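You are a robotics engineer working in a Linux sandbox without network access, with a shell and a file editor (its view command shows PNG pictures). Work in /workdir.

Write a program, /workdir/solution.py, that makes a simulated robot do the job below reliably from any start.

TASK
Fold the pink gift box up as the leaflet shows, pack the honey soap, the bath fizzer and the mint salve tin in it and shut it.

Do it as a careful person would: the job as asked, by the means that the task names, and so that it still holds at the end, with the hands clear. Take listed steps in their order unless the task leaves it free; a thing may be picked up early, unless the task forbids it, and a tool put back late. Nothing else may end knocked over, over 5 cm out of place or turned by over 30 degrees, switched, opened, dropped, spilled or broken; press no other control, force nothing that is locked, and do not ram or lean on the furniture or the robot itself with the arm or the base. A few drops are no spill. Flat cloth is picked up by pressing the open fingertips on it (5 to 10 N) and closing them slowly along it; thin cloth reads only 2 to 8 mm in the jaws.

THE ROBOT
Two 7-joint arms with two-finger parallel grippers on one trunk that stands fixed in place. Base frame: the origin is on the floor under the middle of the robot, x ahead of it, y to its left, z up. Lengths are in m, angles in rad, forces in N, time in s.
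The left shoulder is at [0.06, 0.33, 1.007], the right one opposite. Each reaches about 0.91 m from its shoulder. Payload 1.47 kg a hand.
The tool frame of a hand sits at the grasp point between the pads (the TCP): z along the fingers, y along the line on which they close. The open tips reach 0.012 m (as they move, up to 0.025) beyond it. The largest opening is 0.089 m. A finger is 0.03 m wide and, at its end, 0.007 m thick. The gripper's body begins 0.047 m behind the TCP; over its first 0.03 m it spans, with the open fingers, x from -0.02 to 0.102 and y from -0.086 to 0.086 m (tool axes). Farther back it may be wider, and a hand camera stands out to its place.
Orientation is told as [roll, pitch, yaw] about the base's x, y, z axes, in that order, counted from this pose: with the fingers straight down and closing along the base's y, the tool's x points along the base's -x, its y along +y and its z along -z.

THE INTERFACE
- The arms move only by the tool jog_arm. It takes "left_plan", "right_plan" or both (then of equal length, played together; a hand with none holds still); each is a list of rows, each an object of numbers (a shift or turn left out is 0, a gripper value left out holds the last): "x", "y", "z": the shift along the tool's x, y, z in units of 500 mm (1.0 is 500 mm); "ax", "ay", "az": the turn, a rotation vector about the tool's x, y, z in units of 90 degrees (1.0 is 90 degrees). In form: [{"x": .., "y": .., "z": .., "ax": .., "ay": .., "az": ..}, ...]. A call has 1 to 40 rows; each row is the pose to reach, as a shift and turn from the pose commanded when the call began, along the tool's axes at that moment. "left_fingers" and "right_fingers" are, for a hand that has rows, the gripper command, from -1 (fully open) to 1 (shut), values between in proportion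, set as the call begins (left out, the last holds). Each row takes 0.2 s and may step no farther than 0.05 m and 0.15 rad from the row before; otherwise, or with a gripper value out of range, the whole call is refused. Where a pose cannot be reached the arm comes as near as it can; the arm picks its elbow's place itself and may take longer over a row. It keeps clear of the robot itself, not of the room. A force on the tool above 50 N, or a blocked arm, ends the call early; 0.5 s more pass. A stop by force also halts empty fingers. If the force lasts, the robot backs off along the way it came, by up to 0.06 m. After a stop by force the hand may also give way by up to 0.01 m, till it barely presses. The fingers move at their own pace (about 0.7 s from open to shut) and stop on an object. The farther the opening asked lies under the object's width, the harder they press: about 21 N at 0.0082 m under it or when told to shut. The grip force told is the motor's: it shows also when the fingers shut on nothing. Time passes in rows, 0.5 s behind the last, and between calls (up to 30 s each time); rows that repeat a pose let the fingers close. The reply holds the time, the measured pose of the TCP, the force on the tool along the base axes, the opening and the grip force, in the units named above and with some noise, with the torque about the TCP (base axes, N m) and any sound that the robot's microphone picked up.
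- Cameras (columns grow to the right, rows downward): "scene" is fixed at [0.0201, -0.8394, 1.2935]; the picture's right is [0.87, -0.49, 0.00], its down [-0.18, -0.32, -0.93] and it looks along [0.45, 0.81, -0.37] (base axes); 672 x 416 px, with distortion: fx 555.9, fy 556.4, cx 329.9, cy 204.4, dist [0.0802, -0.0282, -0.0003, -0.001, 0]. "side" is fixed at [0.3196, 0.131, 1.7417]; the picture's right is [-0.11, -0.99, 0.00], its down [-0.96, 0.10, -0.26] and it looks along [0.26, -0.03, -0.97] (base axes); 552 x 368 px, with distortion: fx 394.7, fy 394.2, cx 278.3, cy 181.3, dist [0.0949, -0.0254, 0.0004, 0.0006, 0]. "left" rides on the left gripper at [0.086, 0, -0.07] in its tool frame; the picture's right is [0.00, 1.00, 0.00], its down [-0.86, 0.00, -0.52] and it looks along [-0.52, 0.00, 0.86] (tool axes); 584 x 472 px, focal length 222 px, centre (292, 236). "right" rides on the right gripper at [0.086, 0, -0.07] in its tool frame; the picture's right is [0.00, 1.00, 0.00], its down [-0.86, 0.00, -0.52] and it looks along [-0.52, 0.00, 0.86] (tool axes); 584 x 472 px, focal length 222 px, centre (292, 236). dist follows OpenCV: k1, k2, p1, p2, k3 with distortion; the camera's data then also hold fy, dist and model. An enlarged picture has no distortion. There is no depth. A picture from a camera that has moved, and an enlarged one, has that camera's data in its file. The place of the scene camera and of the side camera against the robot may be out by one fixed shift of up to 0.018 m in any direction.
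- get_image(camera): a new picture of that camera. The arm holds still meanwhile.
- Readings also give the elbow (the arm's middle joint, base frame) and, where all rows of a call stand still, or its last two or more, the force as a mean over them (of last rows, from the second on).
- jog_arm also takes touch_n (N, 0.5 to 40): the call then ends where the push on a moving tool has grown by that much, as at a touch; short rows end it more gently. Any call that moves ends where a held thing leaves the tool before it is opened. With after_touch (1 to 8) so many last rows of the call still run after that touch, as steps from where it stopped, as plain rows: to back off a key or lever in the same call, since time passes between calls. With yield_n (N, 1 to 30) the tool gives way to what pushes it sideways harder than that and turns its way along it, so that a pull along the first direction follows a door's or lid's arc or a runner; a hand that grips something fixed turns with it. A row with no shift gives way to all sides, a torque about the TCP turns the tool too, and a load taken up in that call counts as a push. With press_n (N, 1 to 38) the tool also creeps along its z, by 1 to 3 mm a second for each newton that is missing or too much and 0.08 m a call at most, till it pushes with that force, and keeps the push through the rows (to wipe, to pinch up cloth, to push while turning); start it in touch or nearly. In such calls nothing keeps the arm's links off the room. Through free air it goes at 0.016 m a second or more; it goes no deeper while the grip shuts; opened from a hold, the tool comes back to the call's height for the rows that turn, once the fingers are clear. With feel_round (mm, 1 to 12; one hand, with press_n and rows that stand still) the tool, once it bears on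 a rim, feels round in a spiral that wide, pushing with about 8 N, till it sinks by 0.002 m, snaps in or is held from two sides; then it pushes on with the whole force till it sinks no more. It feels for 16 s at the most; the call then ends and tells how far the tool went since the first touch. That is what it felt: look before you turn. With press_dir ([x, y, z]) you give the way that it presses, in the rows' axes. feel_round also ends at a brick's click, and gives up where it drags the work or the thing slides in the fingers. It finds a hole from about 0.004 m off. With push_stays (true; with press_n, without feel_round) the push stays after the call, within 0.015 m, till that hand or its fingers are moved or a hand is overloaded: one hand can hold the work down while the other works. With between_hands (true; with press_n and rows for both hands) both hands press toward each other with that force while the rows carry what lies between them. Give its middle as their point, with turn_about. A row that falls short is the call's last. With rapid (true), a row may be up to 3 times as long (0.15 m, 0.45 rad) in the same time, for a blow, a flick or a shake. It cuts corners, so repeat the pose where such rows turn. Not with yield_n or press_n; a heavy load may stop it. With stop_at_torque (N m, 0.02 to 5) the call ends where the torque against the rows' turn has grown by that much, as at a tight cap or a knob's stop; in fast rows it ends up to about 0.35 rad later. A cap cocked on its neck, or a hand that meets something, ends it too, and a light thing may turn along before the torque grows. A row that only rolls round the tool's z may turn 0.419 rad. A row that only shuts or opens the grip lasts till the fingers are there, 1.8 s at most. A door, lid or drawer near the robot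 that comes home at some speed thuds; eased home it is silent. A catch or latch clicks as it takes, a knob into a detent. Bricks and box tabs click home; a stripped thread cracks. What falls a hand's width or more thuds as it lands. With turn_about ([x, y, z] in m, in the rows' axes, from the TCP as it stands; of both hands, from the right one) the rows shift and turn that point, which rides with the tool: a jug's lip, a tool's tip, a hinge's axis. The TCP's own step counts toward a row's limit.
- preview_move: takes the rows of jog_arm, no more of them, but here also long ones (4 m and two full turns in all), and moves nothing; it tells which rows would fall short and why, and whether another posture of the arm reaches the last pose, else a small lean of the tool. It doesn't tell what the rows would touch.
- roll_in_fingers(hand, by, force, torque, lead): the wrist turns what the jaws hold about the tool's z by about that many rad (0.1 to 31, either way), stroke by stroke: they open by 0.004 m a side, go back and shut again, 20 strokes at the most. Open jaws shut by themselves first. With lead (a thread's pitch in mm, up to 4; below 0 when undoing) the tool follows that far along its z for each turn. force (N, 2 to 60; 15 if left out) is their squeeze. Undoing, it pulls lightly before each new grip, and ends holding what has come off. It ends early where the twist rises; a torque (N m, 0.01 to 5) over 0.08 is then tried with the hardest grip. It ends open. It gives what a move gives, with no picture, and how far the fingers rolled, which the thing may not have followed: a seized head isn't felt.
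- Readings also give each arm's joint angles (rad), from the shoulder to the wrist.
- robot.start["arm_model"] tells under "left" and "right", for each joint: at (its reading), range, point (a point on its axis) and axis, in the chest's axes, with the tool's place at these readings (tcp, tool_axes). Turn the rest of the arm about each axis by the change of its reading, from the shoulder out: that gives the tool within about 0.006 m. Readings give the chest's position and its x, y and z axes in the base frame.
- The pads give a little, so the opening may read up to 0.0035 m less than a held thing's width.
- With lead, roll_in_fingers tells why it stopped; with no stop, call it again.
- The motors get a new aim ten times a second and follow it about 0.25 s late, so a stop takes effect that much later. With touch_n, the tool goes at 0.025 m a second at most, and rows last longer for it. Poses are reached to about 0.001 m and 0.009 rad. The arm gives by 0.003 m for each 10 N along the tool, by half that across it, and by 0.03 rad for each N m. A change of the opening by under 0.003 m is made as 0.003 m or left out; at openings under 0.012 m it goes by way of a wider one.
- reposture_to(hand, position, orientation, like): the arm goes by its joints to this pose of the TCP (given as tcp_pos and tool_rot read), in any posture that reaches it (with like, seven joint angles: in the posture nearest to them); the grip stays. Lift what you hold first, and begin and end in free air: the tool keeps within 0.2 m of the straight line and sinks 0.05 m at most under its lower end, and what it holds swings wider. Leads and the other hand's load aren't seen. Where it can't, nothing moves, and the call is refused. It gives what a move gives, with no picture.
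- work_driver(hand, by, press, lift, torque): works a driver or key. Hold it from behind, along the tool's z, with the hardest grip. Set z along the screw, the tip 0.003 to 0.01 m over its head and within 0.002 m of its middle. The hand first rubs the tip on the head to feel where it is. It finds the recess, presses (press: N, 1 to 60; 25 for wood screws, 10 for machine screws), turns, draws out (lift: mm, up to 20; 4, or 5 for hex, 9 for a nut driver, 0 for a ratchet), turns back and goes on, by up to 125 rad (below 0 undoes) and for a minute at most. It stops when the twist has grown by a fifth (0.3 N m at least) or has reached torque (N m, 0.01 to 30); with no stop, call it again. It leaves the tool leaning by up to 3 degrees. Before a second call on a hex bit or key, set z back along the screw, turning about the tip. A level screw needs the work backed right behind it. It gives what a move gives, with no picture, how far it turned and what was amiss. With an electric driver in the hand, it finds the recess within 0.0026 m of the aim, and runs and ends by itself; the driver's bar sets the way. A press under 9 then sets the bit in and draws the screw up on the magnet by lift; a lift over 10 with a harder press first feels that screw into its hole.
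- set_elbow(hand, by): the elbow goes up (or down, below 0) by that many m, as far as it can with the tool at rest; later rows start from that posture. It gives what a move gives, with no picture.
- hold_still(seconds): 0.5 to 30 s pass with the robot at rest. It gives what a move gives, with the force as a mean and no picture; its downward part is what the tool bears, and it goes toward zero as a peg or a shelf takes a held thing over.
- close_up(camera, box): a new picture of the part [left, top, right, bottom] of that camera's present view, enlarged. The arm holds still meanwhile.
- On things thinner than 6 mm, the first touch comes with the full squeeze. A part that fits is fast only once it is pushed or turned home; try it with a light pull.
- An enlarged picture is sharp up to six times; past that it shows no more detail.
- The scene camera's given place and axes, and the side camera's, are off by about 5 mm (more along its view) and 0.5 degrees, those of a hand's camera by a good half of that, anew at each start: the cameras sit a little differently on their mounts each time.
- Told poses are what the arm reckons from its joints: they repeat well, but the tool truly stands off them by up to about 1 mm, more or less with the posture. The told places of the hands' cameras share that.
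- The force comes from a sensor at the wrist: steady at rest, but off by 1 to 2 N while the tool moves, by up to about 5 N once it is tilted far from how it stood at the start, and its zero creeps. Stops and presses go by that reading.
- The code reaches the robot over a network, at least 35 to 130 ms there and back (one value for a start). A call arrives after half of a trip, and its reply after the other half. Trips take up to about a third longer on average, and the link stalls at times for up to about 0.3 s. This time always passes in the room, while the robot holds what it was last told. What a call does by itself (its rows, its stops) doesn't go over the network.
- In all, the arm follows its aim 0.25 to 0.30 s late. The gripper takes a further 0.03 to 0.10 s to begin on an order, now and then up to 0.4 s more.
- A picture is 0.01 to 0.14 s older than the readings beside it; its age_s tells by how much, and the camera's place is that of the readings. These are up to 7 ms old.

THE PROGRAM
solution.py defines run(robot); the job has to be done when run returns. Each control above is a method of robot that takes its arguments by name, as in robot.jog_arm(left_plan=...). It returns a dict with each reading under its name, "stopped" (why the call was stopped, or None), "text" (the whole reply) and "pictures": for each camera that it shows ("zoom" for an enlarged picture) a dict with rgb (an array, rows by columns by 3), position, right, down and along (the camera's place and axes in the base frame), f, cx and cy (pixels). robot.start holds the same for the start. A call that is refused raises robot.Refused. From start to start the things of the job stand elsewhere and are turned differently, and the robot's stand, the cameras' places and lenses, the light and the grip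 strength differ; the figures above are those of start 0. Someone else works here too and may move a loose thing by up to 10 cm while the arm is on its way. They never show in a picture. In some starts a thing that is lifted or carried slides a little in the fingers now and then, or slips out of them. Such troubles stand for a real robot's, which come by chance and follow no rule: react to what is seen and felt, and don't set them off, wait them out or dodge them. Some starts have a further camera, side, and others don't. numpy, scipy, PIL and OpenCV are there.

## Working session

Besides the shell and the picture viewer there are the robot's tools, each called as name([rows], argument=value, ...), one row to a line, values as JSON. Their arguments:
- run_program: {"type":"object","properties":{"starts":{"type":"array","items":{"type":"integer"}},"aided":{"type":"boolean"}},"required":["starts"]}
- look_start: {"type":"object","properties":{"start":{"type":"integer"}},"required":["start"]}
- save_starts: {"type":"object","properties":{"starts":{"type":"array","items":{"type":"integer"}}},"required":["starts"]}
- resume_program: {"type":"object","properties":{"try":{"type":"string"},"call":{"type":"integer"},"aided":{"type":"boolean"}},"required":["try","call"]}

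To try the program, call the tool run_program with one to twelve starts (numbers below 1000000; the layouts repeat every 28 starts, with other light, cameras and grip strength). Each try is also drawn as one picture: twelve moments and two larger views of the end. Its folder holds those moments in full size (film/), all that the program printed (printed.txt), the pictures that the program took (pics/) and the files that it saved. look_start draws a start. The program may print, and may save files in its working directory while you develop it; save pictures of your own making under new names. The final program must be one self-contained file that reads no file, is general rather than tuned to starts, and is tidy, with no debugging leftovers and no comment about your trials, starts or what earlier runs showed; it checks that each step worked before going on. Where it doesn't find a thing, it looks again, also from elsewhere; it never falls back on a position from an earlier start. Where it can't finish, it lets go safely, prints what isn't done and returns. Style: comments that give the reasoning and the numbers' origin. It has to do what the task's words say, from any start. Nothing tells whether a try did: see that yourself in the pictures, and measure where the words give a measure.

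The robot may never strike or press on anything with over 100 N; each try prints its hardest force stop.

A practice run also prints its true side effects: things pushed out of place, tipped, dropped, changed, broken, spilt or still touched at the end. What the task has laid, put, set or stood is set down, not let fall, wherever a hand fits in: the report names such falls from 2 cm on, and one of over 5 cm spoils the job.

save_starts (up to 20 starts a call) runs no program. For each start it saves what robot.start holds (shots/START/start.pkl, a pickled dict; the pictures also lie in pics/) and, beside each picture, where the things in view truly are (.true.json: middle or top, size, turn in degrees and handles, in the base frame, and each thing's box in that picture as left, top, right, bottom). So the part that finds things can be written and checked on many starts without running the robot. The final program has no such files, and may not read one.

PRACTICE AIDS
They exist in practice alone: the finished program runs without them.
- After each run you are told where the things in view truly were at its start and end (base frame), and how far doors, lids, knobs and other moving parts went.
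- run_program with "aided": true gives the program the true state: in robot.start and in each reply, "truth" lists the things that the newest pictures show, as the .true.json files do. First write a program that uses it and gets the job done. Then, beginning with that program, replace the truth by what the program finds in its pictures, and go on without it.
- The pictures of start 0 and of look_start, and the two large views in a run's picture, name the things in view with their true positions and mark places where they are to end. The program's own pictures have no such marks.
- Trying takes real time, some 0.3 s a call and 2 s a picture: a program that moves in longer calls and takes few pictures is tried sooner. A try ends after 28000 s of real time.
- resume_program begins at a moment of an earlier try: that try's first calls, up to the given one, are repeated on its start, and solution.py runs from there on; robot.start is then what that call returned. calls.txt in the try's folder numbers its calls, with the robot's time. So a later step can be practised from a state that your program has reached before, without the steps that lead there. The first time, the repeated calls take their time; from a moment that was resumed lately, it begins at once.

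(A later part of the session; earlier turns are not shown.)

```bash
cd /workdir && cat dev/src/f_job.py
```

```text
# ---------------------------------------------------------------------------------------------------------------------
# Knowing where things are
# ---------------------------------------------------------------------------------------------------------------------

class Bench:
    """What is known of the box, the goods and the table, and the looks that keep it up to date.

    box is the box's frame and angles are those of its creases. locked holds the creases that are done with, and
    unsure those being worked on, which may be far from their last known angle if the work is broken off.
    """

    def __init__(self, robot):
        self.rig = Rig(robot)
        self.left, self.right = self.rig.hands
        self.goods, self.table = the_goods(), None
        # This is only the middle of the search: ahead of the robot, at the height of a usual table.
        self.box, self.angles = Frame((600, 150, 740), 0), {}
        self.locked, self.unsure = set(), ()
        self.least_share = LIKELY

    @property
    def level(self):
        return self.box.origin[2]

    @property
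    def station(self):
        """Where both arms reach round the box, with its front wall toward the right hand and its lid to the left."""
        return Frame((515, 100, self.level), 0)

    @property
    def twist_place(self):
        """Twisting the near side lays the hand over, away from the robot. 50 mm farther left, that is within reach."""
        return Frame((515, 150, self.level), 0)

    @property
    def last_place(self):
        """At the station the box may overhang the table. It is packed and left where all of its base is borne."""
        return Frame((max(515, self.table.edge + 90), 100, self.level), 0)

    def box_is_at(self, place, degrees=5):
        return np.linalg.norm(self.box.origin - place.origin) < 20 and abs(self.box.yaw - place.yaw) < degrees

    def withdraw(self, *hands):
        """Hands wait high up on their own side, out of the other's way and out of its camera's view."""
        for hand in hands:
            home = vec(430, 40 + 390 * hand.side, self.level + 260), upright(0)
            if np.linalg.norm(hand.aim[0] - home[0]) > 1:
                hand.travel(home, height=self.level + 200)

    def work_on(self, *creases):
        self.unsure = creases
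        self.angles = {name: 0 for crease in creases for name in likely_shapes(crease)[0]} | self.angles

    def fit(self, view, box):
        """Fit the box to a view. Creases that are being worked on may be 8 degrees off; the others only creep by 2.

        Their other likely shapes are fitted too. A panel seen edge-on against pink shows nothing either way, so
        such a shape wins only if it explains more of the picture, not by just missing less.
        """
        shapes = [shape for crease in self.unsure for shape in likely_shapes(crease)]
        unsure = {name for shape in shapes for name in shape}
        loose = {name: 8 if name in unsure else 2 for name in self.angles if name not in self.locked}
        best = Fit([view], box, self.angles, loose)
        for shape in shapes:
            fit = Fit([view], box, self.angles | {name: best.angles[name] for name in unsure} | shape, loose)
            if fit.score > best.score + 6 and fit.matched > best.matched + 3:
                best = fit
        return best

    def adopt(self, fit):
        """The yaw is counted from -100, so a box that lies the wrong way round is turned the way the wrists allow."""
        self.box, self.angles = Frame(fit.box.origin, (fit.box.yaw + 100) % 360 - 100), fit.angles

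    def locate(self, hand):
        """Look at the box from where the hand stands. A shift by over 20 mm is more than a Fit can be trusted with."""
        view = hand.look(self.box.point((0, 50, 50)))
        fit = self.fit(view, self.box)
        seen(self, hand, fit)  # DEV
        check(fit.share > self.least_share and np.linalg.norm(fit.box.origin - self.box.origin) < 20,
              'the box is not where it was')
        self.adopt(fit)
        return view

    def over_box(self, hand, heading=0, height=180):
        """Bring a camera over the box, or, where that lies well beyond the station, as near to it as is easy."""
        point = self.box.origin + height * Z
        inward = hand.chain.points[0] - point
        point += inward * (1, 1, 0) * min(self.station.origin[0] + 60 - point[0], 0) / inward[0]
        hand.travel(hand.drawn_in((point, upright(heading))), height=self.level + 180)

    def look_down(self, hand, other, height):
        """Locate the box from straight above, which only a hand that isn't blind can do."""
        if hand.blind:
            hand, other = other, hand
        self.withdraw(other)
        self.over_box(hand, 0, height)
        return self.locate(hand)

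    def find_box(self):
        """Look for the box from above, and from two other sides if need be; note where the goods are as well.

        The search covers the 100 mm by which someone may move it, and what a slip may add to that.
        """
        self.withdraw(self.right)
        for heading, spread in ((0, 45), (-85, 180), (85, 180)):
            self.over_box(self.left, heading, 260)
            view = self.left.look(self.box.origin)
            fit = self.fit(view, self.box)
            if fit.share < SURE:
                shapes = [{}] + [shape for crease in self.unsure[:1] for shape in likely_shapes(crease)]
                yaws = self.box.yaw + np.arange(-spread, spread + 1, 5)
                found = [Fit([view], search_box([view], self.angles | shape, self.box, yaws, 160), self.angles | shape)
                         for shape in shapes]
                fit = max(fit, self.fit(view, max(found, key=lambda f: f.score).box), key=lambda f: f.score)
            seen(self, self.left, fit)  # DEV
            if fit.share > LIKELY:
                self.adopt(fit)
                for good in self.goods:
                    good.frame = good.find([view], self.level) or good.frame
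                return
        raise Trouble('the box is not to be seen')

    def hunt(self, good):
        """Look for a missing good from five places, which between them show all that the right hand can reach."""
        self.withdraw(self.left)
        for x, y, heading in ((520, -150, 0), (520, 60, 0), (620, -250, 90), (620, -100, -85), (480, -350, 180)):
            self.right.travel((vec(x, y, self.level + 300), upright(heading)), height=self.level + 250)
            frame = good.find([self.right.look(vec(x, y, self.level))], self.level)
            if frame:
                return frame
        raise Trouble(f'the {good.name} is not to be seen')

    def look_round(self):
        """Both cameras look left and right from high up; then from farther out and nearer in, till the blank shows.

        Its outline has some 400 samples; half as many, from all views together, leave no doubt about it.
        """
        views = []
        for ahead in (520, 590, 440):
            for heading in (85, -90):
                for hand in self.rig.hands:
                    hand.travel((vec(ahead, 65 + 235 * hand.side, 1100), upright(hand.side * heading)))
                views += [hand.look(self.box.origin) for hand in self.rig.hands]
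            near = [view for view in views if not view.hand.blind]
            fit = Fit(near, search_box(near, {}, self.box, range(0, 360, 5), 400), {}, height=30)
            seen(self, self.left, fit)  # DEV
            if fit.matched > 200:
                for view in views[-2:]:
                    if view.hand.blind:  # the scene camera is too far out for a Fit, so it is first set right roughly
                        seeming = search_box([view], {}, fit.box, [fit.box.yaw], 100)
                        view.hand.mount[:3] = (fit.box.origin - seeming.origin) @ view.axes
                self.adopt(Fit(views, fit.box, {}, mounts=self.rig.hands, height=30))
                return views
        raise Trouble('the flat box is not to be seen')

    def on_base(self):
        """The open fingertips on the middle of the flat base."""
        return placed(self.box.point((0, 0, 2 * MID)), upright(0), (0, 0, tip_reach(OPEN)))

    def feel_table(self):
        """Pictures can't tell the table's height from a camera's offset along its view; a touch on the blank can."""
        hand = self.left
        self.find_box()
        hand.follow(raised(self.on_base(), 120), raised(self.on_base(), 30), opening=OPEN)
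        check(hand.touch(-55 * Z), 'the table is not to be felt')
        hand.press(4, rows=4)
        level = hand.where((0, 0, tip_reach(hand.width)))[2] - 2 * MID
        hand.let_up(120)
        return level

    def survey(self):
        """Find the blank, the table's height, the goods and the free part of the table."""
        for hand in self.rig.hands:
            hand.mount = np.zeros(6)
        views = self.look_round()
        box = self.box
        fit = Fit(views, Frame((*box.origin[:2], self.feel_table()), box.yaw), {}, mounts=self.rig.hands)
        seen(self, self.left, fit)  # DEV
        check(fit.share > LIKELY, 'the pictures do not agree with the height of the table')
        self.adopt(fit)
        for good in self.goods:
            good.frame = good.find(views, self.level) or self.hunt(good)
        self.table = Table(views, self.box, self.goods)
        print('level', self.level, 'edge', self.table.edge, [h.mount for h in self.rig.hands])  # DEV
        self.find_box()

    def calibrate(self):
        """The flat blank is a target of known size. Three close views of it tell how each camera sits on its hand.

        The scene camera has one view only, so it comes last and is fitted together with the hand's views.
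        """
        views = []
        for hand in sorted(self.rig.hands, key=lambda h: h.blind):
            views = views if hand.blind else []
            for heading in (-85, 0, 85):
                self.over_box(hand, heading * hand.side)
                views.append(hand.look(self.box.origin))
            before = hand.mount
            fit = Fit(views, self.box, {}, mounts=[hand])
            seen(self, hand, fit)  # DEV
            print('mount', hand.mount)  # DEV
            if fit.share < SURE:
                hand.mount = before
                raise Trouble('the box is not where it was')
            self.adopt(fit)
            self.withdraw(hand)


# ---------------------------------------------------------------------------------------------------------------------
# Handling the goods and the card
# ---------------------------------------------------------------------------------------------------------------------

class Handling(Bench):
    """The moves that the steps have in common.

    carried is the good in the right hand, and to_work a layer of the table's map: the distance from the room that
    the folding needs. Where card is handled, side is the sign of the box's x, and end that of its y.
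    """

    def __init__(self, robot):
        super().__init__(robot)
        self.carried = self.to_work = None

    def grasp(self, good, heading, lean, frame=None):
        """Across the good's width, with the tips 7 mm above the table; a leaning hand counts from its lower corner."""
        return placed((frame or good.frame).origin + 7 * Z, upright(heading) @ turn(Y, lean),
                      (-min(lean / 3, 10), 0, tip_reach(good.size[1])))

    def choose_grasp(self, good):
        """The heading, lean and opening to take a good with.

        Best is an upright, fully open hand with 15 mm of room round it and its wrist in mid range (heading 30).
        It leans only to reach far out or to keep clear of something.
        """
        others = [np.vstack([np.linspace(a, b, 8) for a, b in zip(s, np.roll(s, 2, axis=0))])
                  for s in [g.solid(g.frame)[0] for g in self.goods if g is not good]]
        near = np.vstack([edges(self.box, self.angles)[0], *others])
        near = near[near[:, 2] > self.level + 8]
        options = []
        for heading in range(0, 360, 15) if good.round else good.frame.yaw + vec(0, 180):
            for lean in (0, 15, 30, 45):
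                pose = self.grasp(good, heading, lean)
                if not (self.right.in_reach(pose) and self.right.in_reach(backed(pose, 100))):
                    continue
                for opening in (OPEN, good.size[1] + 16):
                    room = min(gap_to_hand(near, pose, opening),
                               self.table.read(self.table.to_obstacle, hand_points(pose, opening, 30)).min() + 15)
                    cost = lean + 5 * max(15 - room, 0) + (OPEN - opening) / 4
                    options.append((cost + abs(self.right.attitude(pose[1])[3] - 30) / 30, heading, lean, opening))
        for _, heading, lean, opening in sorted(options):
            if self.right.can_take(self.grasp(good, heading, lean)):
                return heading, lean, opening
        raise Trouble(f'the {good.name} is out of reach')

    def pick(self, good):
        """Grip a good, after a last look from 100 mm away. If it has moved meanwhile, the grasp is chosen anew."""
        hand = self.right
        self.withdraw(self.left)
        for _ in range(6):
            heading, lean, opening = self.choose_grasp(good)
            hover = backed(self.grasp(good, heading, lean), 100)
            hand.travel(hover, height=self.level + 130)
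            hand.grip(OPEN)
            expected = good.frame
            good.frame = good.find([hand.look(expected.origin)], self.level) or self.hunt(good)
            goodseen(self, good, heading, lean)  # DEV
            turned = (good.frame.yaw - expected.yaw + 90) % 180 - 90 if not good.round else 0
            hunted = hand.aim[0][2] > hover[0][2] + 5
            if np.linalg.norm(good.frame.origin - expected.origin) > 15 or abs(turned) > 15 or hunted:
                continue
            good.hold = heading + turned, lean
            pose = self.grasp(good, *good.hold)
            hand.follow(backed(pose, 60), opening=opening, rest=1)
            if hand.follow(pose, step=5, touch_n=8, may_stop=True):
                hand.grip(0)
                rep(self, hand, 'grasp')  # DEV
                if abs(hand.width - good.size[1]) < 6:  # the pads give by up to 3.5 mm
                    hand.loaded, self.carried = True, good
                    return
                hand.grip(opening)
            hand.follow(backed(hand.aim, 100))
        raise Trouble(f'the {good.name} cannot be picked up')

    def set_down(self, frame):
        """Carry the good that is held to a frame, and let go only once it stands there.

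        It is carried low: 8 mm over the other goods (20 mm high), and 13 mm over card only where that is in the way.
        """
        hand, good = self.right, self.carried

        def over(point, height):
            return self.grasp(good, frame.yaw, good.hold[1], Frame((*point[:2], height), 0))

        card, way = edges(self.box, self.angles)[0], np.linspace(hand.aim[0], frame.origin, 40)
< truncated lines 297-827 >
        hand.press(30)  # enough for both tabs at once
        rep(self, hand, f'clicks {self.rig.clicks}', fingertip(hand.aim[1], Y, hand.width))  # DEV
        hand.let_up(0)
        hand.grip(30)
        hand.let_up(60)
        # A press on the rim with shut fingers levels it, and seats a tab that isn't home yet.
        hand.follow(self.astride((-78, 75), 0, 0), opening=0, rest=3)
        hand.follow(self.astride((-78, 57), 0, 0))
        hand.press(18)
        rep(self, hand, f'clicks {self.rig.clicks}', (0, 0, tip_reach(0)))  # DEV
        hand.let_up(50)

    def front_wall(self):
        """Each of the two tabs clicks as it goes home. That locks the front wall, and the sides by their ears."""
        hand = self.right
        if self.rig.clicks < 2:
            self.fetch(self.station)
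            hand.travel(self.box.pose((0, -190, 140), tool(-Z, X)))
            self.hold_base(self.left, 1, 34)
            if self.angles.get('front', 0) < 18:
                self.curl_front(hand)
            self.locate(hand)
            check(self.angles['front'] > 14, 'the front wall does not stay curled')
            self.break_rim(hand)
            self.locate(hand)
            check(self.angles['front'] > 35, 'the front wall does not stay up')
            self.roll_over(hand)
            self.leave_base(self.left, 1)
        check(self.rig.clicks >= 2, 'the tabs of the front wall did not click home')
        self.locked |= {*CURLED, *SIDE.values()}
        self.angles |= dict.fromkeys(self.locked, 90)
        self.unsure = ()

    def back_ears(self):
        """The right hand holds the box down by its rim, leaning out of the left one's way.

        The tips then bear by their lower edge, 4.8 mm farther out than their middle; that edge is set mid-rim.
        """
        hand = self.right
        self.fetch(self.station)
        hand.travel(raised(self.front_grip(), 85))
        self.locate(hand)
        hand.follow(self.astride((-74, 100), 40, 0, 30), opening=0)
        hand.approach(self.astride((-74, 62), 40, 0, 30))
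        hand.press(12)
        rep(self, hand, 'rim', (0, 0, tip_reach(0)))  # DEV
        for side in (1, -1):
            self.fold_ear(self.left, side, 1)
        hand.let_up(40)

    # The back wall, the wings and the flap. All through these the right hand holds the box by its front wall.

    def flap_grip(self, back, lid=0, angle=0, box=None):
        return pinch(box or self.box, {'back': back, 'lid': lid, 'flap': angle}, 'flap', (0, 300), -Y, X)

    def view_lid(self, part):
        """The back wall creeps under the lid's weight, so it is measured before each pinch, from above the part.

        Seen from the scene camera's low angle, its shapes look too much alike; there it is only followed as it creeps.
        """
        self.work_on(*[part] if self.left.blind else ['back', part])
        x = 82 * part[1] if part in WING.values() else 0
        self.left.travel(self.box.pose((x, 190, 280), upright(90)), height=self.level + 220)
        self.locate(self.left)

    def back_wall(self):
        """Tip the box by 15 degrees, which lifts the flap 100 mm off the table, and raise the wall by the flap.

        The wall's crease has the longest lever, so it alone yields. Its ears stop it at square, and it springs back
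        to about 37 degrees until the lid is shut.
        """
        left, right = self.left, self.right
        self.carry_by_front(self.station)
        self.work_on('back')
        tipped = [self.box.tipped(vec(0, -83, 0), angle) for angle in (0, 5, 10, 15)]
        box, start = tipped[-1], self.angles['back']
        try:
            right.follow(*[self.front_grip(frame) for frame in tipped[1:]], swing=3)
            rep(self, right, 'tipped')  # DEV
            grip = self.flap_grip(start - 2, -1, 0, box)  # the lid sags by that much
            left.travel(backed(grip, 60), [grip], height=self.level + 130)
            left.grip(50)
            left.approach(grip)
            self.clamp(left, 'flap')
            # A pull of 2 mm keeps the creases in between straight.
            left.follow(*[backed(self.flap_grip(a, box=box), 2) for a in np.linspace(start, 90, 19)[1:]], step=12)
            self.rig.wait(10)
            rep(self, left, 'raised')  # DEV
            left.follow(*[self.flap_grip(a, box=box) for a in range(85, 45, -5)], step=15)
        finally:  # the box must be level again before the right hand may let go of it
            self.let_go(left)
            right.follow(*[self.front_grip(frame) for frame in tipped[-2::-1]], swing=3)
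        rep(self, right, 'level')  # DEV
        self.angles |= {'back': 37, 'lid': 0}
        self.view_lid('flap')
        check(self.angles['back'] > 28, 'the back wall does not stay up')

    def crease_on_lid(self, name, grip, opening, back, angle, before=None):
        """Pinch a part of the lid and crease it. Lowering the wall to back first brings a long twist within reach."""
        self.work_on('back', name)
        hand, start, hung = self.left, self.angles[name], self.angles['back']
        check(hung > SUNK, 'the back wall has sunk')
        back = min(back, hung)
        before = before or backed(grip(hung, start), 60)
        hand.travel(before, [grip(hung, start), grip(back, (start + angle) / 2)], height=self.level + 210)
        hand.grip(opening)
        hand.approach(grip(hung, start))
        self.clamp(hand, 'lid')
        hand.follow(*[grip(b, start) for b in np.linspace(hung, back, 4)[1:]], step=15)
        self.crease(hand, lambda a: grip(back, a), start, angle, 10 if angle > 130 else 6)
        self.let_go(hand)
        self.angles |= {name: at_rest(angle), 'back': min(back + 2, hung)}
        self.view_lid(name)

    def wing_grip(self, side, slant):
        """A function of the wall's and the wing's angles. slant is the angle between the fingers and the crease."""
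        way = -Y * cosd(slant) - side * X * sind(slant)
        return lambda back, angle: pinch(self.box, self.angles | {'back': back, WING[side]: angle}, WING[side],
                                         (side * 114.5, 240), way, -side * X)

    def lid_parts(self):
        """The wings have to rest square to slide into the box, which takes two grips.

        A flat wing can be reached only along its crease, and that way the hand meets the lid beyond 120 degrees. Once
        it stands, it is pinched from its edge and twisted on to 150. The flap is left springy, at about 70 degrees,
        since only its rubbing on the front wall keeps the lid shut.
        """
        if self.angles['back'] <= SUNK:
            self.back_wall()
        elif not self.right.loaded:
            self.carry_by_front(self.station)
            self.view_lid(self.unsure[-1])
        self.angles = dict.fromkeys(WING.values(), 0) | self.angles
        for side in (1, -1):
            if self.angles[WING[side]] < 58:
                before = backed(self.wing_grip(side, 8)(self.angles['back'], self.angles[WING[side]]), 60)
                self.crease_on_lid(WING[side], self.wing_grip(side, 18), 60, 90, 120, before)
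                check(self.angles[WING[side]] > 58, 'a wing does not stay up')
        for side in (-1, 1, -1, 1):
            if self.angles[WING[side]] < 82:
                self.crease_on_lid(WING[side], self.wing_grip(side, 68), 40, 25, 150)
        check(min(self.angles[wing] for wing in WING.values()) > 75, 'a wing does not stay up')
        if self.angles['flap'] < 55:
            self.crease_on_lid('flap', lambda back, angle: self.flap_grip(back, self.angles['lid'], angle), 60, 20, 122)
        check(self.angles['flap'] > 55, 'the flap does not stay up')
        self.carry_by_front(self.last_place)
        self.let_go(self.right, 100)
        self.unsure = ()

    # Packing.

    def is_packed(self, good):
        """Whether a good lies inside, 8 mm from the walls that take the wings and the flap, and off other berths."""
        x, y, _ = self.box.local(good.solid(good.frame)[0]).T
        return abs(x).max() < 77 and y.min() > -65 and y.max() < 80 and all(
            good.overlap(good.frame, other, other.in_berth(self.box)) < 80 for other in self.goods if other is not good)

    def look_into_box(self):
        """A good counts as packed only while it is seen there."""
        view = self.look_down(self.right, self.left, 180)
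        for good in self.goods:
            frame = good.find([view], self.level)
            good.frame = frame or (self.hunt(good) if self.is_packed(good) else good.frame)
            print(good.name[:5], self.box.local(good.frame.origin)[:2], f'{good.share:.2f}', self.is_packed(good))  # DEV

    def pack(self):
        """A good that lies amiss in the box comes first, since it may be on another's berth."""
        self.fetch(self.last_place)
        self.withdraw(self.left)
        for _ in range(7):
            self.look_into_box()
            waiting = [good for good in self.goods if not self.is_packed(good)]
            if not waiting:
                return
            good = min(waiting, key=lambda g: abs(self.box.local(g.frame.origin)).max() > HALF_X)
            self.pick(good)
            if good.hold[1] > 15:  # a hand that leans farther doesn't fit in the box
                self.put_aside()
                self.pick(good)
            self.set_down(good.in_berth(self.box))
        raise Trouble('the goods do not stay in their places in the box')

    # Shutting. The left hand brings the lid down, and the right one tucks the flap in behind the front wall.

    def lid_hand(self, spot, lean, width=OPEN):
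        """The left hand, leaning in from behind the box, by its leading fingertip."""
        rot = tool(-Y * sind(lean) - Z * cosd(lean), X)
        return self.box.pose((0, *spot), rot, fingertip(rot, -Y, width))

    def on_lid(self, ajar, gap=0):
        """The leading tip on a lid that is ajar by so many degrees.

        From 33 degrees down, the open hand spans the lid's crease: its other finger stands gap behind the back wall,
        which would otherwise give way. reach is the tip's distance from that crease.
        """
        lean = min(40, ajar + 7)
        reach = (OPEN * cosd(lean) - MID - gap) / cosd(ajar) if ajar <= 33 else np.interp(ajar, (33, 80), (73, 95))
        clear = MID + 6.3 * max(0, sind(ajar - lean))
        return self.lid_hand((HALF_Y - reach * cosd(ajar) + clear * sind(ajar),
                              MID + WALL + reach * sind(ajar) + clear * cosd(ajar)), lean)

    def tucker(self, y, z):
        """The right hand leans 55 degrees, so that its body stays clear of the lid."""
        return self.poker(y, z, 55)

    def swing_lid(self, hand):
        """Get under the lid and swing it up. The fingers stay shut till there is room to open them above the table."""
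        hand.follow(self.lid_hand((325, 25), 40, 0), opening=0)
        for width, angles in ((0, range(8, 33, 4)), (OPEN, range(48, 89, 4))):
            hand.grip(width)
            hand.follow(*[self.lid_hand((HALF_Y + 5 + r * cosd(a), MID + r * sind(a)), 40, width)
                          for a in angles for r in [np.interp(a, (32, 65, 88), (185, 178, 145))]], step=12)
            rep(self, hand, 'arc')  # DEV
        hand.follow(*[self.on_lid(a, 5) for a in (80, 75, 70, 60, 55, 50, 45, 40, 35)], step=6)

    def right_back_wall(self, hand):
        """For a lid that has sprung open again, with both of its creases bent.

        A push on the lid would then land the wings on the back ears. So the wall is pushed upright first, and the
        leading finger is spread over the lid from there.
        """
        hand.follow(self.lid_hand((150, 63), 50, 30), opening=30, step=20)
        hand.follow(self.lid_hand((66, 63), 50, 30), step=5)
        rep(self, hand, 'wall')  # DEV
        for width, lean, height in ((45, 47, 39), (60, 44, 38), (75, 42, 37), (OPEN, 40, 36)):
            tip = 86 - width * cosd(lean), height + width * sind(lean)
            hand.follow(self.lid_hand(tip, lean, width), opening=width, step=4)
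            rep(self, hand, 'spread')  # DEV

    def is_shut(self):
        """Look from above, and leave both hands clear.

        The lid has to be level within 6 degrees. The pink must also fill the shut box's shape and no more, since an
        open box has much the same outline; a lid that stands open makes up over half of that area.
        """
        view = self.look_down(self.left, self.right, 240)
        self.withdraw(view.hand)
        print('mismatch', view.mismatch(self.box, self.angles | SHUT), self.angles['back'] + self.angles['lid'])  # DEV
        return self.angles['back'] + self.angles['lid'] > 174 and view.mismatch(self.box, self.angles | SHUT) < 0.02

    def shut_lid(self):
        left, right = self.left, self.right
        if 'lid' in self.unsure and self.is_shut():
            return
        self.fetch(self.last_place)
        self.withdraw(left)
        right.travel(self.box.pose((0, -90, 150), tool(-Z, X)))
        self.locate(right)
        # The right hand backs the front wall, or bending the lid's crease would slide the box away.
        right.sweep(self.tucker(-130, 110), opening=0)
        right.follow(self.tucker(-100, 45), self.tucker(-84, 40), step=12)
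        left.travel(self.lid_hand((325, 150), 40, 0), height=self.level + 240)
        self.work_on('lid')
        if self.angles['lid'] > 20:
            self.right_back_wall(left)
        else:
            self.swing_lid(left)
        # At 22 degrees the flap's edge hangs before the rim and 25 mm above it. Pushing it in slides the box onto the
        # left hand's rear finger, which closes the 5 mm gap.
        left.follow(*[self.on_lid(a, 5) for a in (32, 27, 22)], step=6)
        rep(self, left, 'ajar')  # DEV
        right.follow(self.tucker(-105, 45), self.tucker(-108, 88), self.tucker(-88, 89), step=10)
        self.box = Frame(self.box.point((0, 5, 0)), self.box.yaw)
        right.follow(self.tucker(-80, 86), self.tucker(-72, 83), self.tucker(-63, 80), step=3)
        rep(self, right, 'pushed')  # DEV
        # Both go down together until the flap is 15 mm into the box.
        for ajar, y, z in ((19, -63, 72), (16, -64, 66), (13, -67, 65), (10, -70, 65)):
            left.follow(self.on_lid(ajar), step=3)
            right.follow(self.tucker(y, z), step=3)
            rep(self, right, f'down {ajar} L{left.force}')  # DEV
        right.follow(self.tucker(-100, 70), self.tucker(-140, 110), step=10)
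        # The lid has no stop and no catch. It is brought level by position, as a press would push it into the box.
        for ajar in (6, 2, 0):
            left.follow(self.on_lid(ajar, 1), step=2)
            rep(self, left, f'home {ajar}')  # DEV
        self.rig.wait(5)
        left.let_up(10)
        left.shift(165 * Z)
        rep(self, left, 'up')  # DEV
        self.angles |= SHUT
        check(self.is_shut(), 'the lid does not stay shut')
```

```bash
cd /workdir && sed -n 295,570p dev/src/f_job.py
```

```text
        card, way = edges(self.box, self.angles)[0], np.linspace(hand.aim[0], frame.origin, 40)
        near = np.linalg.norm(card[:, :2] - way[:, None, :2], axis=2) < good.radius + 35
        low = self.level + 28
        heights = np.maximum((near * card[:, 2]).max(axis=1) + 13, low)
        free = np.argmax(np.r_[heights > low, True])
        if free:
            hand.follow((vec(*hand.aim[0][:2], over(way[0], low)[0][2]), hand.aim[1]), step=12)
            hand.sweep(over(way[free - 1], low), step=25)
        if free < len(way):
            above = over(frame.origin, heights.max())
            hand.follow((vec(*hand.aim[0][:2], above[0][2]), hand.aim[1]), step=20)
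            hand.sweep(above, step=25)
        rep(self, hand, 'above')  # DEV
        pose = over(frame.origin, frame.origin[2])
        hand.follow(raised(pose, 16), step=5, touch_n=6)
        hand.touch(-22 * Z, 2.5)
        rep(self, hand, 'down')  # DEV
        check(abs(hand.width - good.size[1]) < 8, f'the {good.name} slipped out of the fingers')
        hand.loaded, self.carried, good.frame = False, None, frame
        hand.grip(good.size[1] + 10)  # no wider, or the fingers would push its neighbours
        hand.follow(backed(hand.aim, 30), backed(hand.aim, 100), step=15)

    def put_aside(self):
        """Set the good that is held on the nearest free spot.

        That has 30 mm of room round it for the fingers, and lies 410 to 670 mm from the shoulder, where an upright
        hand can take the good up again.
        """
        table, good = self.table, self.carried
        room = np.minimum(self.to_work, table.to_rim - 10)
        for other in self.goods:
            if other is not good:
                room = np.minimum(room, table.distances(table.painted(other.solid(other.frame))) - 15)
        reach = np.linalg.norm(table.grid[..., :2] - self.right.chain.points[0][:2], axis=2)
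        cost = (np.linalg.norm(table.grid - good.frame.origin, axis=2) + 30 * np.maximum(good.radius + 30 - room, 0)
                + 30 * np.maximum(abs(reach - 540) - 130, 0))
        spot = table.grid[np.unravel_index(cost.argmin(), cost.shape)]
        self.set_down(Frame((*spot[:2], self.level), 45))

    def clear_way(self, frames, margin):
        """Move goods from where the blank will pass, and from where the right hand will work on the front wall."""
        table = self.table
        frames = frames + between(self.station, self.last_place)
        front = self.station.point([(x, y, 0) for x in (-45, 45) for y in (-225, 0)])
        self.to_work = table.distances(table.painted([front, *[s for f in frames for s in slabs(f, {})]]))
        in_the_way = [good for good in self.goods if table.read(self.to_work, good.solid(good.frame)[0]).min() < margin]
        for good in in_the_way:
            self.pick(good)
            self.put_aside()
        if in_the_way:
            self.find_box()

    def holding(self, end, offset, box=None):
        """An open hand 10 mm above the box, offset toward one end.

        It leans 33 degrees that way, which keeps its body clear of the other hand. On a box that lies askew it is
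        turned up to 25 degrees toward the robot's own y, to stay within the arm's reach.
        """
        box = box or self.box
        askew = (box.yaw + 90) % 180 - 90
        leaning = tool(vec(0, -end * sind(33), -cosd(33)), end * Y)
        rot = turn(Z, np.clip(np.clip(askew, -15, 25) - askew, -25, 25)) @ leaning
        return box.pose((0, end * offset, 13), rot, (0, 0, tip_reach(OPEN)))

    def hold_base(self, hand, end, newtons, offset=40, brace=(0, 0, 0)):
        """Hold the box down. Two tips wide apart keep it from turning as well.

        A leaning hand that presses also pulls sideways, which would use up the card's friction on the table. It is
        shifted (1.8 N for each mm) till only brace is left, a force against the other hand's coming push.
        """
        spot = self.holding(end, offset)
        hand.travel(raised(spot, 130), height=self.level + 150)
        hand.follow(raised(spot, 80), raised(spot, 55), opening=OPEN)
        hand.approach(spot)
        hand.press(newtons)
        for _ in range(4):
            sideways = hand.force * vec(1, 1, 0) + self.box.rot @ brace
            if np.linalg.norm(sideways) < 2.5:
                break
            hand.press(newtons, rows=3, shift=sideways / 1.8)
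        rep(self, hand, 'hold')  # DEV

    def leave_base(self, hand, end):
        """Out the way that the hand leans, since the other one may be right above it."""
        hand.let_up(15)
        p, rot = hand.aim
        hand.follow(*[(p + self.box.rot @ vec(0, end * y, z), rot) for y, z in ((60, 90), (140, 140))])

    def clamp(self, hand, what):
        """Shut the fingers on card. One layer reads about 3 mm, the double front wall about 10."""
        hand.grip(0)
        rep(self, hand, 'pinch')  # DEV
        check(1.5 < hand.width < 12, f'the fingers missed the {what}')
        hand.loaded = True

    def take(self, hand, grip, opening, what, then=()):
        """Pinch a standing panel. grip is a function, since a last look from 70 mm away corrects its pose."""
        hand.travel(backed(grip(), 70), [grip(), *then], height=self.level + 100)
        hand.grip(opening)
        self.locate(hand)
        hand.follow(backed(grip(), 70), backed(grip(), 40), step=15)
        hand.approach(grip())
        self.clamp(hand, what)

    def crease(self, hand, grip, start, angle, seconds):
        """Twist a pinched panel to an angle, let the crease yield, and ease it back to where it will rest."""
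        hand.follow(*[grip(a) for a in np.linspace(start, angle, 24)[1:]])
        self.rig.wait(seconds)
        rep(self, hand, 'twisted')  # DEV
        check(hand.width > 1.5, 'the card slipped out of the fingers')
        hand.follow(*[grip(a) for a in np.linspace(angle, at_rest(angle), 10)[1:]])

    def let_go(self, hand, away=75):
        hand.loaded = False
        hand.grip(24)
        hand.follow(backed(hand.aim, away))
        rep(self, hand, 'free')  # DEV

    def carry(self, hand, grip, goal):
        """Slide the box over the table by a pinched wall; grip gives the hand's pose for each frame on the way."""
        hand.follow(*[grip(frame) for frame in between(self.box, goal)[1:]], step=15)
        self.box = goal
        rep(self, hand, 'carried')  # DEV

    def side_grip(self, side, end, angle, box=None):
        """The tips stay 32 mm from the crease, so that they clear the base when the side is bent far over."""
        return pinch(box or self.box, {SIDE[side]: angle}, SIDE[side], (side * (HALF_X + 32), end * 20),
                     -side * X, end * Y)

    def take_side(self, hand, side, end):
        """Below 76 degrees the left wrist would pass its stretched posture. Wider fingers gather a lower side."""
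        angle = np.clip(self.angles[SIDE[side]] + 12, 76, 88)
        self.take(hand, lambda: self.side_grip(side, end, angle), 46 if angle > 76 else 62, 'side')
        hand.follow(self.side_grip(side, end, 88), step=8)

    def carry_by_side(self, hand, end, goal):
        self.carry(hand, lambda frame: self.side_grip(-1, end, 88, frame), goal)

    def take_first_side(self, goal):
        """Pinch the side that was raised first, with a hand that can carry it all the way to the goal."""
        for hand, end in ((self.left, 1), (self.left, -1), (self.right, -1), (self.right, 1)):
            if all(hand.can_take(self.side_grip(-1, end, 88, frame)) for frame in between(self.box, goal)[::6]):
                self.withdraw(*[other for other in self.rig.hands if other is not hand])
                self.take_side(hand, -1, end)
                return hand, end
        raise Trouble('the box is out of reach')

    def front_grip(self, box=None):
        """The finished front wall, 10 mm thick, pinched from above."""
        return (box or self.box).pose((0, -EAR_Y, 20), tool(-Z, X), (0, 0, tip_reach(10)))

    def carry_by_front(self, goal):
        if not self.right.loaded:
            self.withdraw(self.left)
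            self.take(self.right, self.front_grip, 30, 'front wall')
        self.carry(self.right, lambda frame: raised(self.front_grip(frame), 0.5), goal)

    def fetch(self, goal):
        """Bring the box to a place, unless it is there. While it has flat panels, goods may be in their way."""
        if 'front' not in self.locked:
            self.clear_way(between(self.box, goal), 3)
        if self.box_is_at(goal):
            return
        if 'front' in self.locked:
            hand = self.right
            self.carry_by_front(goal)
        else:
            hand, end = self.take_first_side(goal)
            self.carry_by_side(hand, end, goal)
        self.let_go(hand, 90)
        self.locate(hand)
        self.withdraw(hand)

    def edge_lift(self, hand, crease, hinge, out, length, rise, ease, camera):
        """Lift a flat panel's edge by one fingertip's friction, till it stays high enough to get a finger under it.

        The panel runs from hinge along out for length. Its edge is lifted by rise, about 45 degrees, where friction
        gives out; the tip then draws back to ease from the hinge and ends on the table beside the edge. The result is
        a function that gives the hand's pose for the tip's distance from the hinge and its height.
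        """
        newtons = 13  # with less the tip slips; with more the blank slides under the holding hand
        rot = tool(-out * sind(5) - Z * cosd(5), camera)  # this lean keeps the other tip off the card
        tip = fingertip(rot, out, 40)

        def at(reach, height):
            return self.box.pose(hinge + reach * out + height * Z, rot, tip)

        def push():
            return (hand.force - zero) @ self.box.rot @ out

        def height():
            return self.box.local(hand.where(tip))[2]

        for _ in range(4):
            hand.follow(at(length + 6, 90), opening=40, rest=1)
            self.locate(hand)
            if self.angles.get(crease, 0) > 11:  # the edge is 10 mm up already
                break
            self.work_on(crease)
            hand.follow(at(length + 6, 30))
            hand.approach(at(length + 6, 7))
            hand.follow(rest=3)
            zero = hand.force
            hand.touch(-11 * Z)
            # The tip stays pressed on the table, or it would ride over the edge. The arm gives 1 mm for about 1.8 N.
            reach, level = length - newtons / 2, height() - 0.5
            for _ in range(4):
                hand.follow(at(reach, level), step=3, rest=2)
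                if push() > newtons - 1:
                    break
                reach -= (newtons - push()) / 1.8
            rep(self, hand, 'in', tip)  # DEV
            # Along the edge's arc, keeping up the push. The card resists speed: over 2 degrees a row, the tip slips.
            while push() > 0.3 * newtons and height() < rise:
                level += 3.3
                slope = np.tan(np.arcsin((height() + MID) / length))
                reach -= 3.3 * slope + np.clip((newtons - push()) / 2.5, -1.5, 1.5)
                hand.follow(at(reach, level), step=1.2, rest=1)
            if push() > 0.3 * newtons:
                rep(self, hand, 'lifted', tip)  # DEV
                self.rig.wait(3)
                hand.follow(at(ease, rise + 0.3), step=4)
                break
            rep(self, hand, 'SLIPPED', tip)  # DEV
            hand.follow(at(length + 6, height() + 3), step=4)
        else:
            raise Trouble('a panel does not lift off the table')
        hand.follow(at(length + 6, 0.6 * rise), at(length + 6, 2), step=4)
        rep(self, hand, 'set')  # DEV
        return at

    def release(self, hand):
        """A press is ended before the fingers open, or the hand would slide down the card and strike the table."""
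        hand.loaded = False
        with suppress(Trouble):
            hand.let_up(3)
        hand.follow(opening=min(hand.width + 22, OPEN), rest=3, may_stop=True)
        hand.follow(backed(hand.aim, 80), step=15, may_stop=True)

    def free_hands(self):
        """From any state: put a good that is still held back where it came from, let go of the card and withdraw."""
        good = self.carried
        if good and abs(self.right.width - good.size[1]) < 8:
            with suppress(Trouble):
                self.set_down(Frame(good.frame.origin, good.hold[0]))
        self.carried = None
        for hand in self.rig.hands:
            if hand.aim[0][2] < self.level + 255 or hand.loaded:
                with suppress(Trouble):
                    self.release(hand)
        for hand in self.rig.hands:
            with suppress(Trouble):
                self.withdraw(hand)


# ---------------------------------------------------------------------------------------------------------------------
# The job
# ---------------------------------------------------------------------------------------------------------------------

class Job(Handling):
    """The steps, in the leaflet's order. Each can be begun again from any state that it may have been broken off in.

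    Pairs of numbers are (y, z) in the box's frame. There the front wall stands from y = -83 to -73 and the back wall
    from 80 to 83, and both are about 52 high.
    """

    def __init__(self, robot):
        super().__init__(robot)
        self.plan = None

    def steps(self):
        return [(self.survey, 'find the box and the goods'),
                (self.lay_out, 'lay the box out'),
                (self.calibrate, 'check the cameras against the box'),
                (self.first_side, 'fold up the first side'),
```

```bash
cd /workdir && sed -n 570,830p dev/src/f_job.py; sed -n 1040,1108p dev/src/f_job.py
```

```text
                (self.first_side, 'fold up the first side'),
                (self.second_side, 'fold up the second side'),
                (self.front_ears, 'fold in the front ears'),
                (self.front_wall, 'raise the front wall and roll it over'),
                (self.back_ears, 'fold in the back ears'),
                (self.back_wall, 'raise the back wall'),
                (self.lid_parts, 'fold the wings and the flap'),
                (self.pack, 'pack the soap, the fizzer and the tin'),
                (self.shut_lid, 'shut the lid')]

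    def do(self, step):
        """Tells whether a step came off within six attempts. Whatever breaks one off, the hands end free and clear.

        From the third attempt on, a close look needs to confirm less, since the box has then been found from above
        twice and it is more likely that the close view is poor.
        """
        for attempt in range(6):
            self.least_share = LIKELY if attempt < 2 else PASSABLE
            try:
                if attempt and self.table:
                    self.find_box()
                    self.withdraw(self.left)
                step()
                return True
            except Exception as trouble:
                print(f'Trouble: {trouble}. Letting go.')
                print('TROUBLE', step.__name__, '' if isinstance(trouble, Trouble) else traceback.format_exc()[-700:], angs(self.rig))  # DEV
                self.free_hands()
        return False

    # Laying out. Fingertips can drag the flat blank, but have too little lever to turn it. So it is dragged, as it
    # lies, to where one side can be raised, and is then turned by that side.

    def plan_first_lift(self):
        """Where to raise the first side, with which hand, and toward which end of the box that hand's camera points.

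        Places on a 10 mm grid cost their distance from the station, and more wherever the blank would pass within
        20 mm of an obstacle. The right hand costs 40 mm more, since it has to hand the side over to the left one.
        The lifting tip comes down 146 mm from the box's middle, and needs table under it.
        """
        table, yaw, goal = self.table, self.box.yaw, self.twist_place
        places = self.station.origin + 10 * np.array([(x, y - 8, 0) for x, y in np.ndindex(16, 28)])
        corners = np.vstack([slab[::2] for slab in slabs(Frame((0, 0, 0), 0), {})])
        cost = np.linalg.norm(places - self.station.origin, axis=1)
        for t in np.linspace(0, 1, 30):
            for middle, turned in ((self.box.origin + t * (places - self.box.origin), yaw),
                                   (places + t * (goal.origin - places), (1 - t) * yaw)):
                room = table.read(table.to_obstacle, middle[:, None] + corners @ turn(Z, turned).T)
                cost += np.maximum(20 - room.reshape(len(places), -1).min(axis=1), 0)
        for choice in np.r_[cost, cost + 40].argsort():
            place = Frame(places[choice % len(places)], yaw)
            lifter, holder = self.rig.hands[::1 if choice < len(places) else -1]
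            end = lifter.side * (1 if cosd(yaw) > 0 else -1)
            if (place.point((-146, 20 * end, 0))[0] > table.edge + 16
                    and holder.can_take(raised(self.holding(-end, 40, place), 40))
                    and all(lifter.can_take(self.side_grip(-1, end, a, place)) for a in (75, 90))):
                print('plan', place.origin, yaw, lifter.name, end)  # DEV
                return place, lifter.name, end
        raise Trouble('there is no room to fold the box')

    def lay_out(self):
        """Drag the blank to its planned place. The pads grip it with 8 N on them, and creep by about 3 % of the way."""
        hand = self.left
        self.plan = self.plan_first_lift()
        place = self.plan[0]
        for attempt in range(6):
            self.clear_way(between(self.box, place) + between(place, self.twist_place), 12 if attempt else 20)
            check(abs(self.box.yaw - place.yaw) < 12, 'the box has turned')
            way = place.origin - self.box.origin
            if np.linalg.norm(way) < 8:
                return
            hand.follow(raised(self.on_base(), 120), raised(self.on_base(), 25), opening=OPEN)
            hand.approach(raised(self.on_base(), 2))
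            hand.press(8)
            hand.shift(1.03 * way, step=8, press_n=8)
            hand.let_up(20)
            self.box = Frame(self.box.origin + way, self.box.yaw)
            self.find_box()
        raise Trouble('the flat box does not slide')

    # The sides. One that stands at over 48 degrees can be pinched as it is; a lower one has to be lifted first.

    def raise_side(self, lifter, holder, side, end):
        """Lift a side's edge, sweep the side upright from below, and pinch it.

        The holder presses with 34 N, near the most that the robot gives, against the 13 N of the lift.
        """
        lifter.travel(self.box.pose((side * 120, end * 120, 160), tool(-Z, end * Y)), height=self.level + 160)
        self.locate(lifter)
        self.hold_base(holder, -end, 34, brace=4 * side * X)
        at = self.edge_lift(lifter, SIDE[side], vec(side * HALF_X, end * 20, 0), side * X, 49.2, 33, 36, end * Y)
        # The pad bears on the edge, with the tip 10 to 20 mm below it.
        lifter.follow(*[at(46 * cosd(a) + MID * sind(a), 49.2 * sind(a) - 8.5 - a / 7) for a in range(15, 91, 3)],
                      step=4)
        lifter.follow(self.side_grip(side, end, 90), step=5, opening=14)
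        self.clamp(lifter, 'side')
        self.leave_base(holder, -end)

    def crease_side(self, hand, side, end, angle=149):
        """Sides have to rest square, or their ears prop the front wall. Past 140 degrees the ears get bent back."""
        self.crease(hand, lambda a: self.side_grip(side, end, a), 90, angle, 12)
        ears = -10 if angle > 140 else 0
        self.angles |= {SIDE[side]: at_rest(angle) - 2, FRONT_EAR[side]: ears, BACK_EAR[side]: ears}

    def leave_side(self, hand, side):
        self.let_go(hand, 90)
        self.locate(hand)
        check(self.angles[SIDE[side]] > 80, 'a side does not stay up')
        self.unsure = ()

    def first_side(self):
        if self.angles.get(SIDE[-1], 0) < 48:
            if not self.box_is_at(self.plan[0], 12):
                self.lay_out()
            _, lifter, end = self.plan
            hand, holder = self.rig.hands[::1 if lifter == 'left' else -1]
            self.withdraw(holder)
            self.raise_side(hand, holder, -1, end)
            self.withdraw(holder)
        else:
            self.clear_way(between(self.box, self.twist_place), 3)
            hand, end = self.take_first_side(self.twist_place)
        self.carry_by_side(hand, end, self.twist_place)
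        if hand is self.right:  # it can twist only far enough for the side to stand while the hands change
            self.crease_side(hand, -1, end, 122)
            self.let_go(hand)
            hand, end = self.take_first_side(self.twist_place)
            self.carry_by_side(hand, end, self.twist_place)
        self.crease_side(hand, -1, end)
        self.carry_by_side(hand, end, self.station)
        self.leave_side(hand, -1)

    def second_side(self):
        self.fetch(self.station)
        if self.angles.get(SIDE[1], 0) < 48:
            self.raise_side(self.left, self.right, 1, 1)
        else:
            self.take_side(self.left, 1, 1)
        self.crease_side(self.left, 1, 1)
        self.leave_side(self.left, 1)

    # The ears and the front wall.

    def fold_ear(self, hand, side, end):
        """Pinch an ear from above and twist it in; a push would only bend the side.

        It has to rest nearly square (87 degrees, from 146), or the wall that comes up against it lifts it. An ear that
        has been worked on may stand at any angle, so it is gathered with wide fingers from the middle of its swing.
        """
        ear = (BACK_EAR if end > 0 else FRONT_EAR)[side]
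        if ear in self.locked:
            return
        start, opening = (40, 80) if ear in self.unsure else (-10, 36)

        def grip(angle=start):
            return pinch(self.box, {SIDE[side]: 88.5, ear: angle}, ear, (side * (HALF_X + 21), end * (EAR_Y + 36)),
                         -side * X, -side * end * Y)

        self.take(hand, grip, opening, 'ear', [grip(70)])
        self.work_on(ear)
        self.crease(hand, grip, start, 146, 10)
        self.let_go(hand)
        self.angles[ear] = 87
        self.locate(hand)
        check(self.angles[ear] > 72, 'an ear does not stay in')
        self.angles[ear], self.unsure = 87, ()
        self.locked.add(ear)

    def front_ears(self):
        """The left hand holds the box by its flat back wall, which leaves the right one room over the base."""
        self.fetch(self.station)
        self.hold_base(self.left, 1, 20, offset=100)
        for side in (1, -1):
            self.fold_ear(self.right, side, -1)
        self.right.travel(self.box.pose((0, -160, 140), tool(-Z, X)))
        self.left.let_up(15)
        self.rig.clicks = 0

    def astride(self, inner, lean, width, x=0):
        """The right hand across the front wall, by its fingertip on the box's side, and leaning away from the box."""
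        rot = tool(Y * sind(lean) - Z * cosd(lean), X)
        return self.box.pose((x, *inner), rot, fingertip(rot, Y, width))

    def curl_front(self, hand):
        """Lift the far edge of the front's three panels, and sweep them upright from below so that they stay curled.

        Friction can't lift all three at once; the first lift bends them at the rim, 53.6 mm from the edge.
        """
        at = self.edge_lift(hand, 'front', vec(0, -130.6, 0), -Y, 53.6, 38, 46, X)
        hand.follow(*[at(np.interp(a, (8, 30), (98, 95)) * cosd(a) - WALL, 98 * sind(a) - 11 - a / 7)
                      for a in range(8, 93, 4)], step=4)
        rep(self, hand, 'arc')  # DEV
        self.rig.wait(5)
        hand.follow(at(-10, 74), at(36, 62), at(60, 62), at(60, 110), step=12)
        rep(self, hand, 'free')  # DEV
        self.angles |= CURLED

    def poker(self, y, z, lean, x=0):
        """The shut right hand, leaning away from the box's front, by the upper edge of its tips (6.3 mm thick each)."""
        rot = tool(Y * sind(lean) - Z * cosd(lean), X)
        return self.box.pose((x, y, z), rot, (0, 6.3 * np.sign(rot[2, 1]), tip_reach(0)))

    def break_rim(self, hand):
        """Bend the rim's crease by itself, so that it is the one that gives in the roll.

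        A crease that has yielded takes a third less to bend again (0.16 N m against 0.22). Were that true only of the
        inner half's, all of the roll would go into it, and the tabs would end up hanging over their slots. So the ends
        of the shut fingers press on the rim's far corner, where they have no lever on that crease.
        """
        hand.follow(self.poker(-185, 110, 20), opening=0, rest=3)
        zero = hand.force
        # The wall is pushed up from below till the ears stop it; the fingers then come over that corner, at (-79, 57).
        hand.follow(*[self.poker(y, z, 50) for y, z in ((-185, 35), (-104, 35), (-83, 42), (-83, 55), (-75, 62))],
                    step=8)
        rep(self, hand, 'up')  # DEV
        x, y, z = 0, -68, 56
        hand.follow(self.poker(-70, 60, 35), self.poker(y, z, 20), step=2, swing=3, rest=2)
        rep(self, hand, 'on')  # DEV
        # The rim is 6.7 mm wide, so it yields at about 25 N. A fifth of the push goes inward, to keep the wall from
        # falling away; twice that would force the ears aside. The arm gives 1 mm for about 2 N.
        for newtons in (15, 19, 23, 27, 30, 30, 30, 30, 30):
            missing = vec(0, newtons / 5, -newtons) - (zero - hand.force) @ self.box.rot
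            x, y, z = (x, y, z) + np.clip(missing / 2, -3, 3)
            hand.follow(self.poker(y, z, 20, x), step=2, rest=2)
            rep(self, hand, f'rim {x:.0f} {y:.0f} {z:.0f}', (0, 6.3 * np.sign(hand.aim[1][2, 1]), tip_reach(0)))  # DEV
        self.rig.wait(4)
        rep(self, hand, 'held', (0, 6.3 * np.sign(hand.aim[1][2, 1]), tip_reach(0)))  # DEV
        hand.follow(self.poker(-74, 61, 20), self.poker(-120, 60, 20), self.astride((-185, 110), 0, 0), step=8)
        rep(self, hand, 'free', (0, 0, tip_reach(0)))  # DEV
        self.angles |= RIM_BROKEN | {'inner': self.angles['inner']}

    def roll_over(self, hand):
        """One fingertip rolls the inner half over the ears, while the other holds the outer half upright."""
        def spread(*steps):
            """Each step gives the places of both tips, from which the hand's lean and opening follow."""
            for inner, outer in steps:
                span = vec(*inner) - outer
                width, lean = np.linalg.norm(span), np.degrees(np.arctan2(span[1], span[0]))
                hand.follow(self.astride(inner, lean, width), step=3, swing=4, opening=width)
                rep(self, hand, 'rolled', fingertip(hand.aim[1], Y, hand.width))  # DEV

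        hand.follow(self.astride((-175, 110), 45, 50), opening=50)
        hand.follow(*[self.astride(p, 45, 50) for p in ((-175, 60), (-146, 62), (-114, 80))], step=8)
        self.angles |= HALF_ROLLED
        # To keep the bend in the rim's crease, the tip first presses only 15 mm from the top of the wall.
        spread(((-92, 74), (-114, 44)), ((-76, 66), (-93, 40)), ((-71, 61), (-84, 37)), ((-68, 56), (-83, 32)),
               ((-66, 51), (-83, 27)), ((-66, 47), (-83, 23)))
        self.rig.wait(8)
        # Then it goes out to 40 mm from the rim, near the tabs, and swings the inner half down.
        spread(((-58, 50), (-83, 27)), ((-38, 46), (-83, 32)), ((-38, 32), (-83, 28)), ((-46, 20), (-83, 20)),
               ((-52, 15), (-83, 15)), ((-58, 11), (-83, 11)))
        self.rig.wait(4)
        # Squeezed and drawn outward, the two halves close up to 10 mm. The tabs then stand over their slots.
        for y, width in ((-63, 20), (-68, 15), (-73, 0), (-77, 0), (-81, 0), (-85, 0)):
            hand.follow(self.astride((y, 10), 0, max(width, 10)), step=3, opening=width, rest=3)
            if hand.width < 10.5:
                break
        rep(self, hand, 'squeezed', fingertip(hand.aim[1], Y, hand.width))  # DEV
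        hand.press(30)  # enough for both tabs at once
        rep(self, hand, f'clicks {self.rig.clicks}', fingertip(hand.aim[1], Y, hand.width))  # DEV
        hand.let_up(0)
            rep(self, hand, 'arc')  # DEV
        hand.follow(*[self.on_lid(a, 5) for a in (80, 75, 70, 60, 55, 50, 45, 40, 35)], step=6)

    def right_back_wall(self, hand):
        """For a lid that has sprung open again, with both of its creases bent.

        A push on the lid would then land the wings on the back ears. So the wall is pushed upright first, and the
        leading finger is spread over the lid from there.
        """
        hand.follow(self.lid_hand((150, 63), 50, 30), opening=30, step=20)
        hand.follow(self.lid_hand((66, 63), 50, 30), step=5)
        rep(self, hand, 'wall')  # DEV
        for width, lean, height in ((45, 47, 39), (60, 44, 38), (75, 42, 37), (OPEN, 40, 36)):
            tip = 86 - width * cosd(lean), height + width * sind(lean)
            hand.follow(self.lid_hand(tip, lean, width), opening=width, step=4)
            rep(self, hand, 'spread')  # DEV

    def is_shut(self):
        """Look from above, and leave both hands clear.

        The lid has to be level within 6 degrees. The pink must also fill the shut box's shape and no more, since an
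        open box has much the same outline; a lid that stands open makes up over half of that area.
        """
        view = self.look_down(self.left, self.right, 240)
        self.withdraw(view.hand)
        print('mismatch', view.mismatch(self.box, self.angles | SHUT), self.angles['back'] + self.angles['lid'])  # DEV
        return self.angles['back'] + self.angles['lid'] > 174 and view.mismatch(self.box, self.angles | SHUT) < 0.02

    def shut_lid(self):
        left, right = self.left, self.right
        if 'lid' in self.unsure and self.is_shut():
            return
        self.fetch(self.last_place)
        self.withdraw(left)
        right.travel(self.box.pose((0, -90, 150), tool(-Z, X)))
        self.locate(right)
        # The right hand backs the front wall, or bending the lid's crease would slide the box away.
        right.sweep(self.tucker(-130, 110), opening=0)
        right.follow(self.tucker(-100, 45), self.tucker(-84, 40), step=12)
        left.travel(self.lid_hand((325, 150), 40, 0), height=self.level + 240)
        self.work_on('lid')
        if self.angles['lid'] > 20:
            self.right_back_wall(left)
        else:
            self.swing_lid(left)
        # At 22 degrees the flap's edge hangs before the rim and 25 mm above it. Pushing it in slides the box onto the
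        # left hand's rear finger, which closes the 5 mm gap.
        left.follow(*[self.on_lid(a, 5) for a in (32, 27, 22)], step=6)
        rep(self, left, 'ajar')  # DEV
        right.follow(self.tucker(-105, 45), self.tucker(-108, 88), self.tucker(-88, 89), step=10)
        self.box = Frame(self.box.point((0, 5, 0)), self.box.yaw)
        right.follow(self.tucker(-80, 86), self.tucker(-72, 83), self.tucker(-63, 80), step=3)
        rep(self, right, 'pushed')  # DEV
        # Both go down together until the flap is 15 mm into the box.
        for ajar, y, z in ((19, -63, 72), (16, -64, 66), (13, -67, 65), (10, -70, 65)):
            left.follow(self.on_lid(ajar), step=3)
            right.follow(self.tucker(y, z), step=3)
            rep(self, right, f'down {ajar} L{left.force}')  # DEV
        right.follow(self.tucker(-100, 70), self.tucker(-140, 110), step=10)
        # The lid has no stop and no catch. It is brought level by position, as a press would push it into the box.
        for ajar in (6, 2, 0):
            left.follow(self.on_lid(ajar, 1), step=2)
            rep(self, left, f'home {ajar}')  # DEV
        self.rig.wait(5)
        left.let_up(10)
        left.shift(165 * Z)
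        rep(self, left, 'up')  # DEV
        self.angles |= SHUT
        check(self.is_shut(), 'the lid does not stay shut')
```

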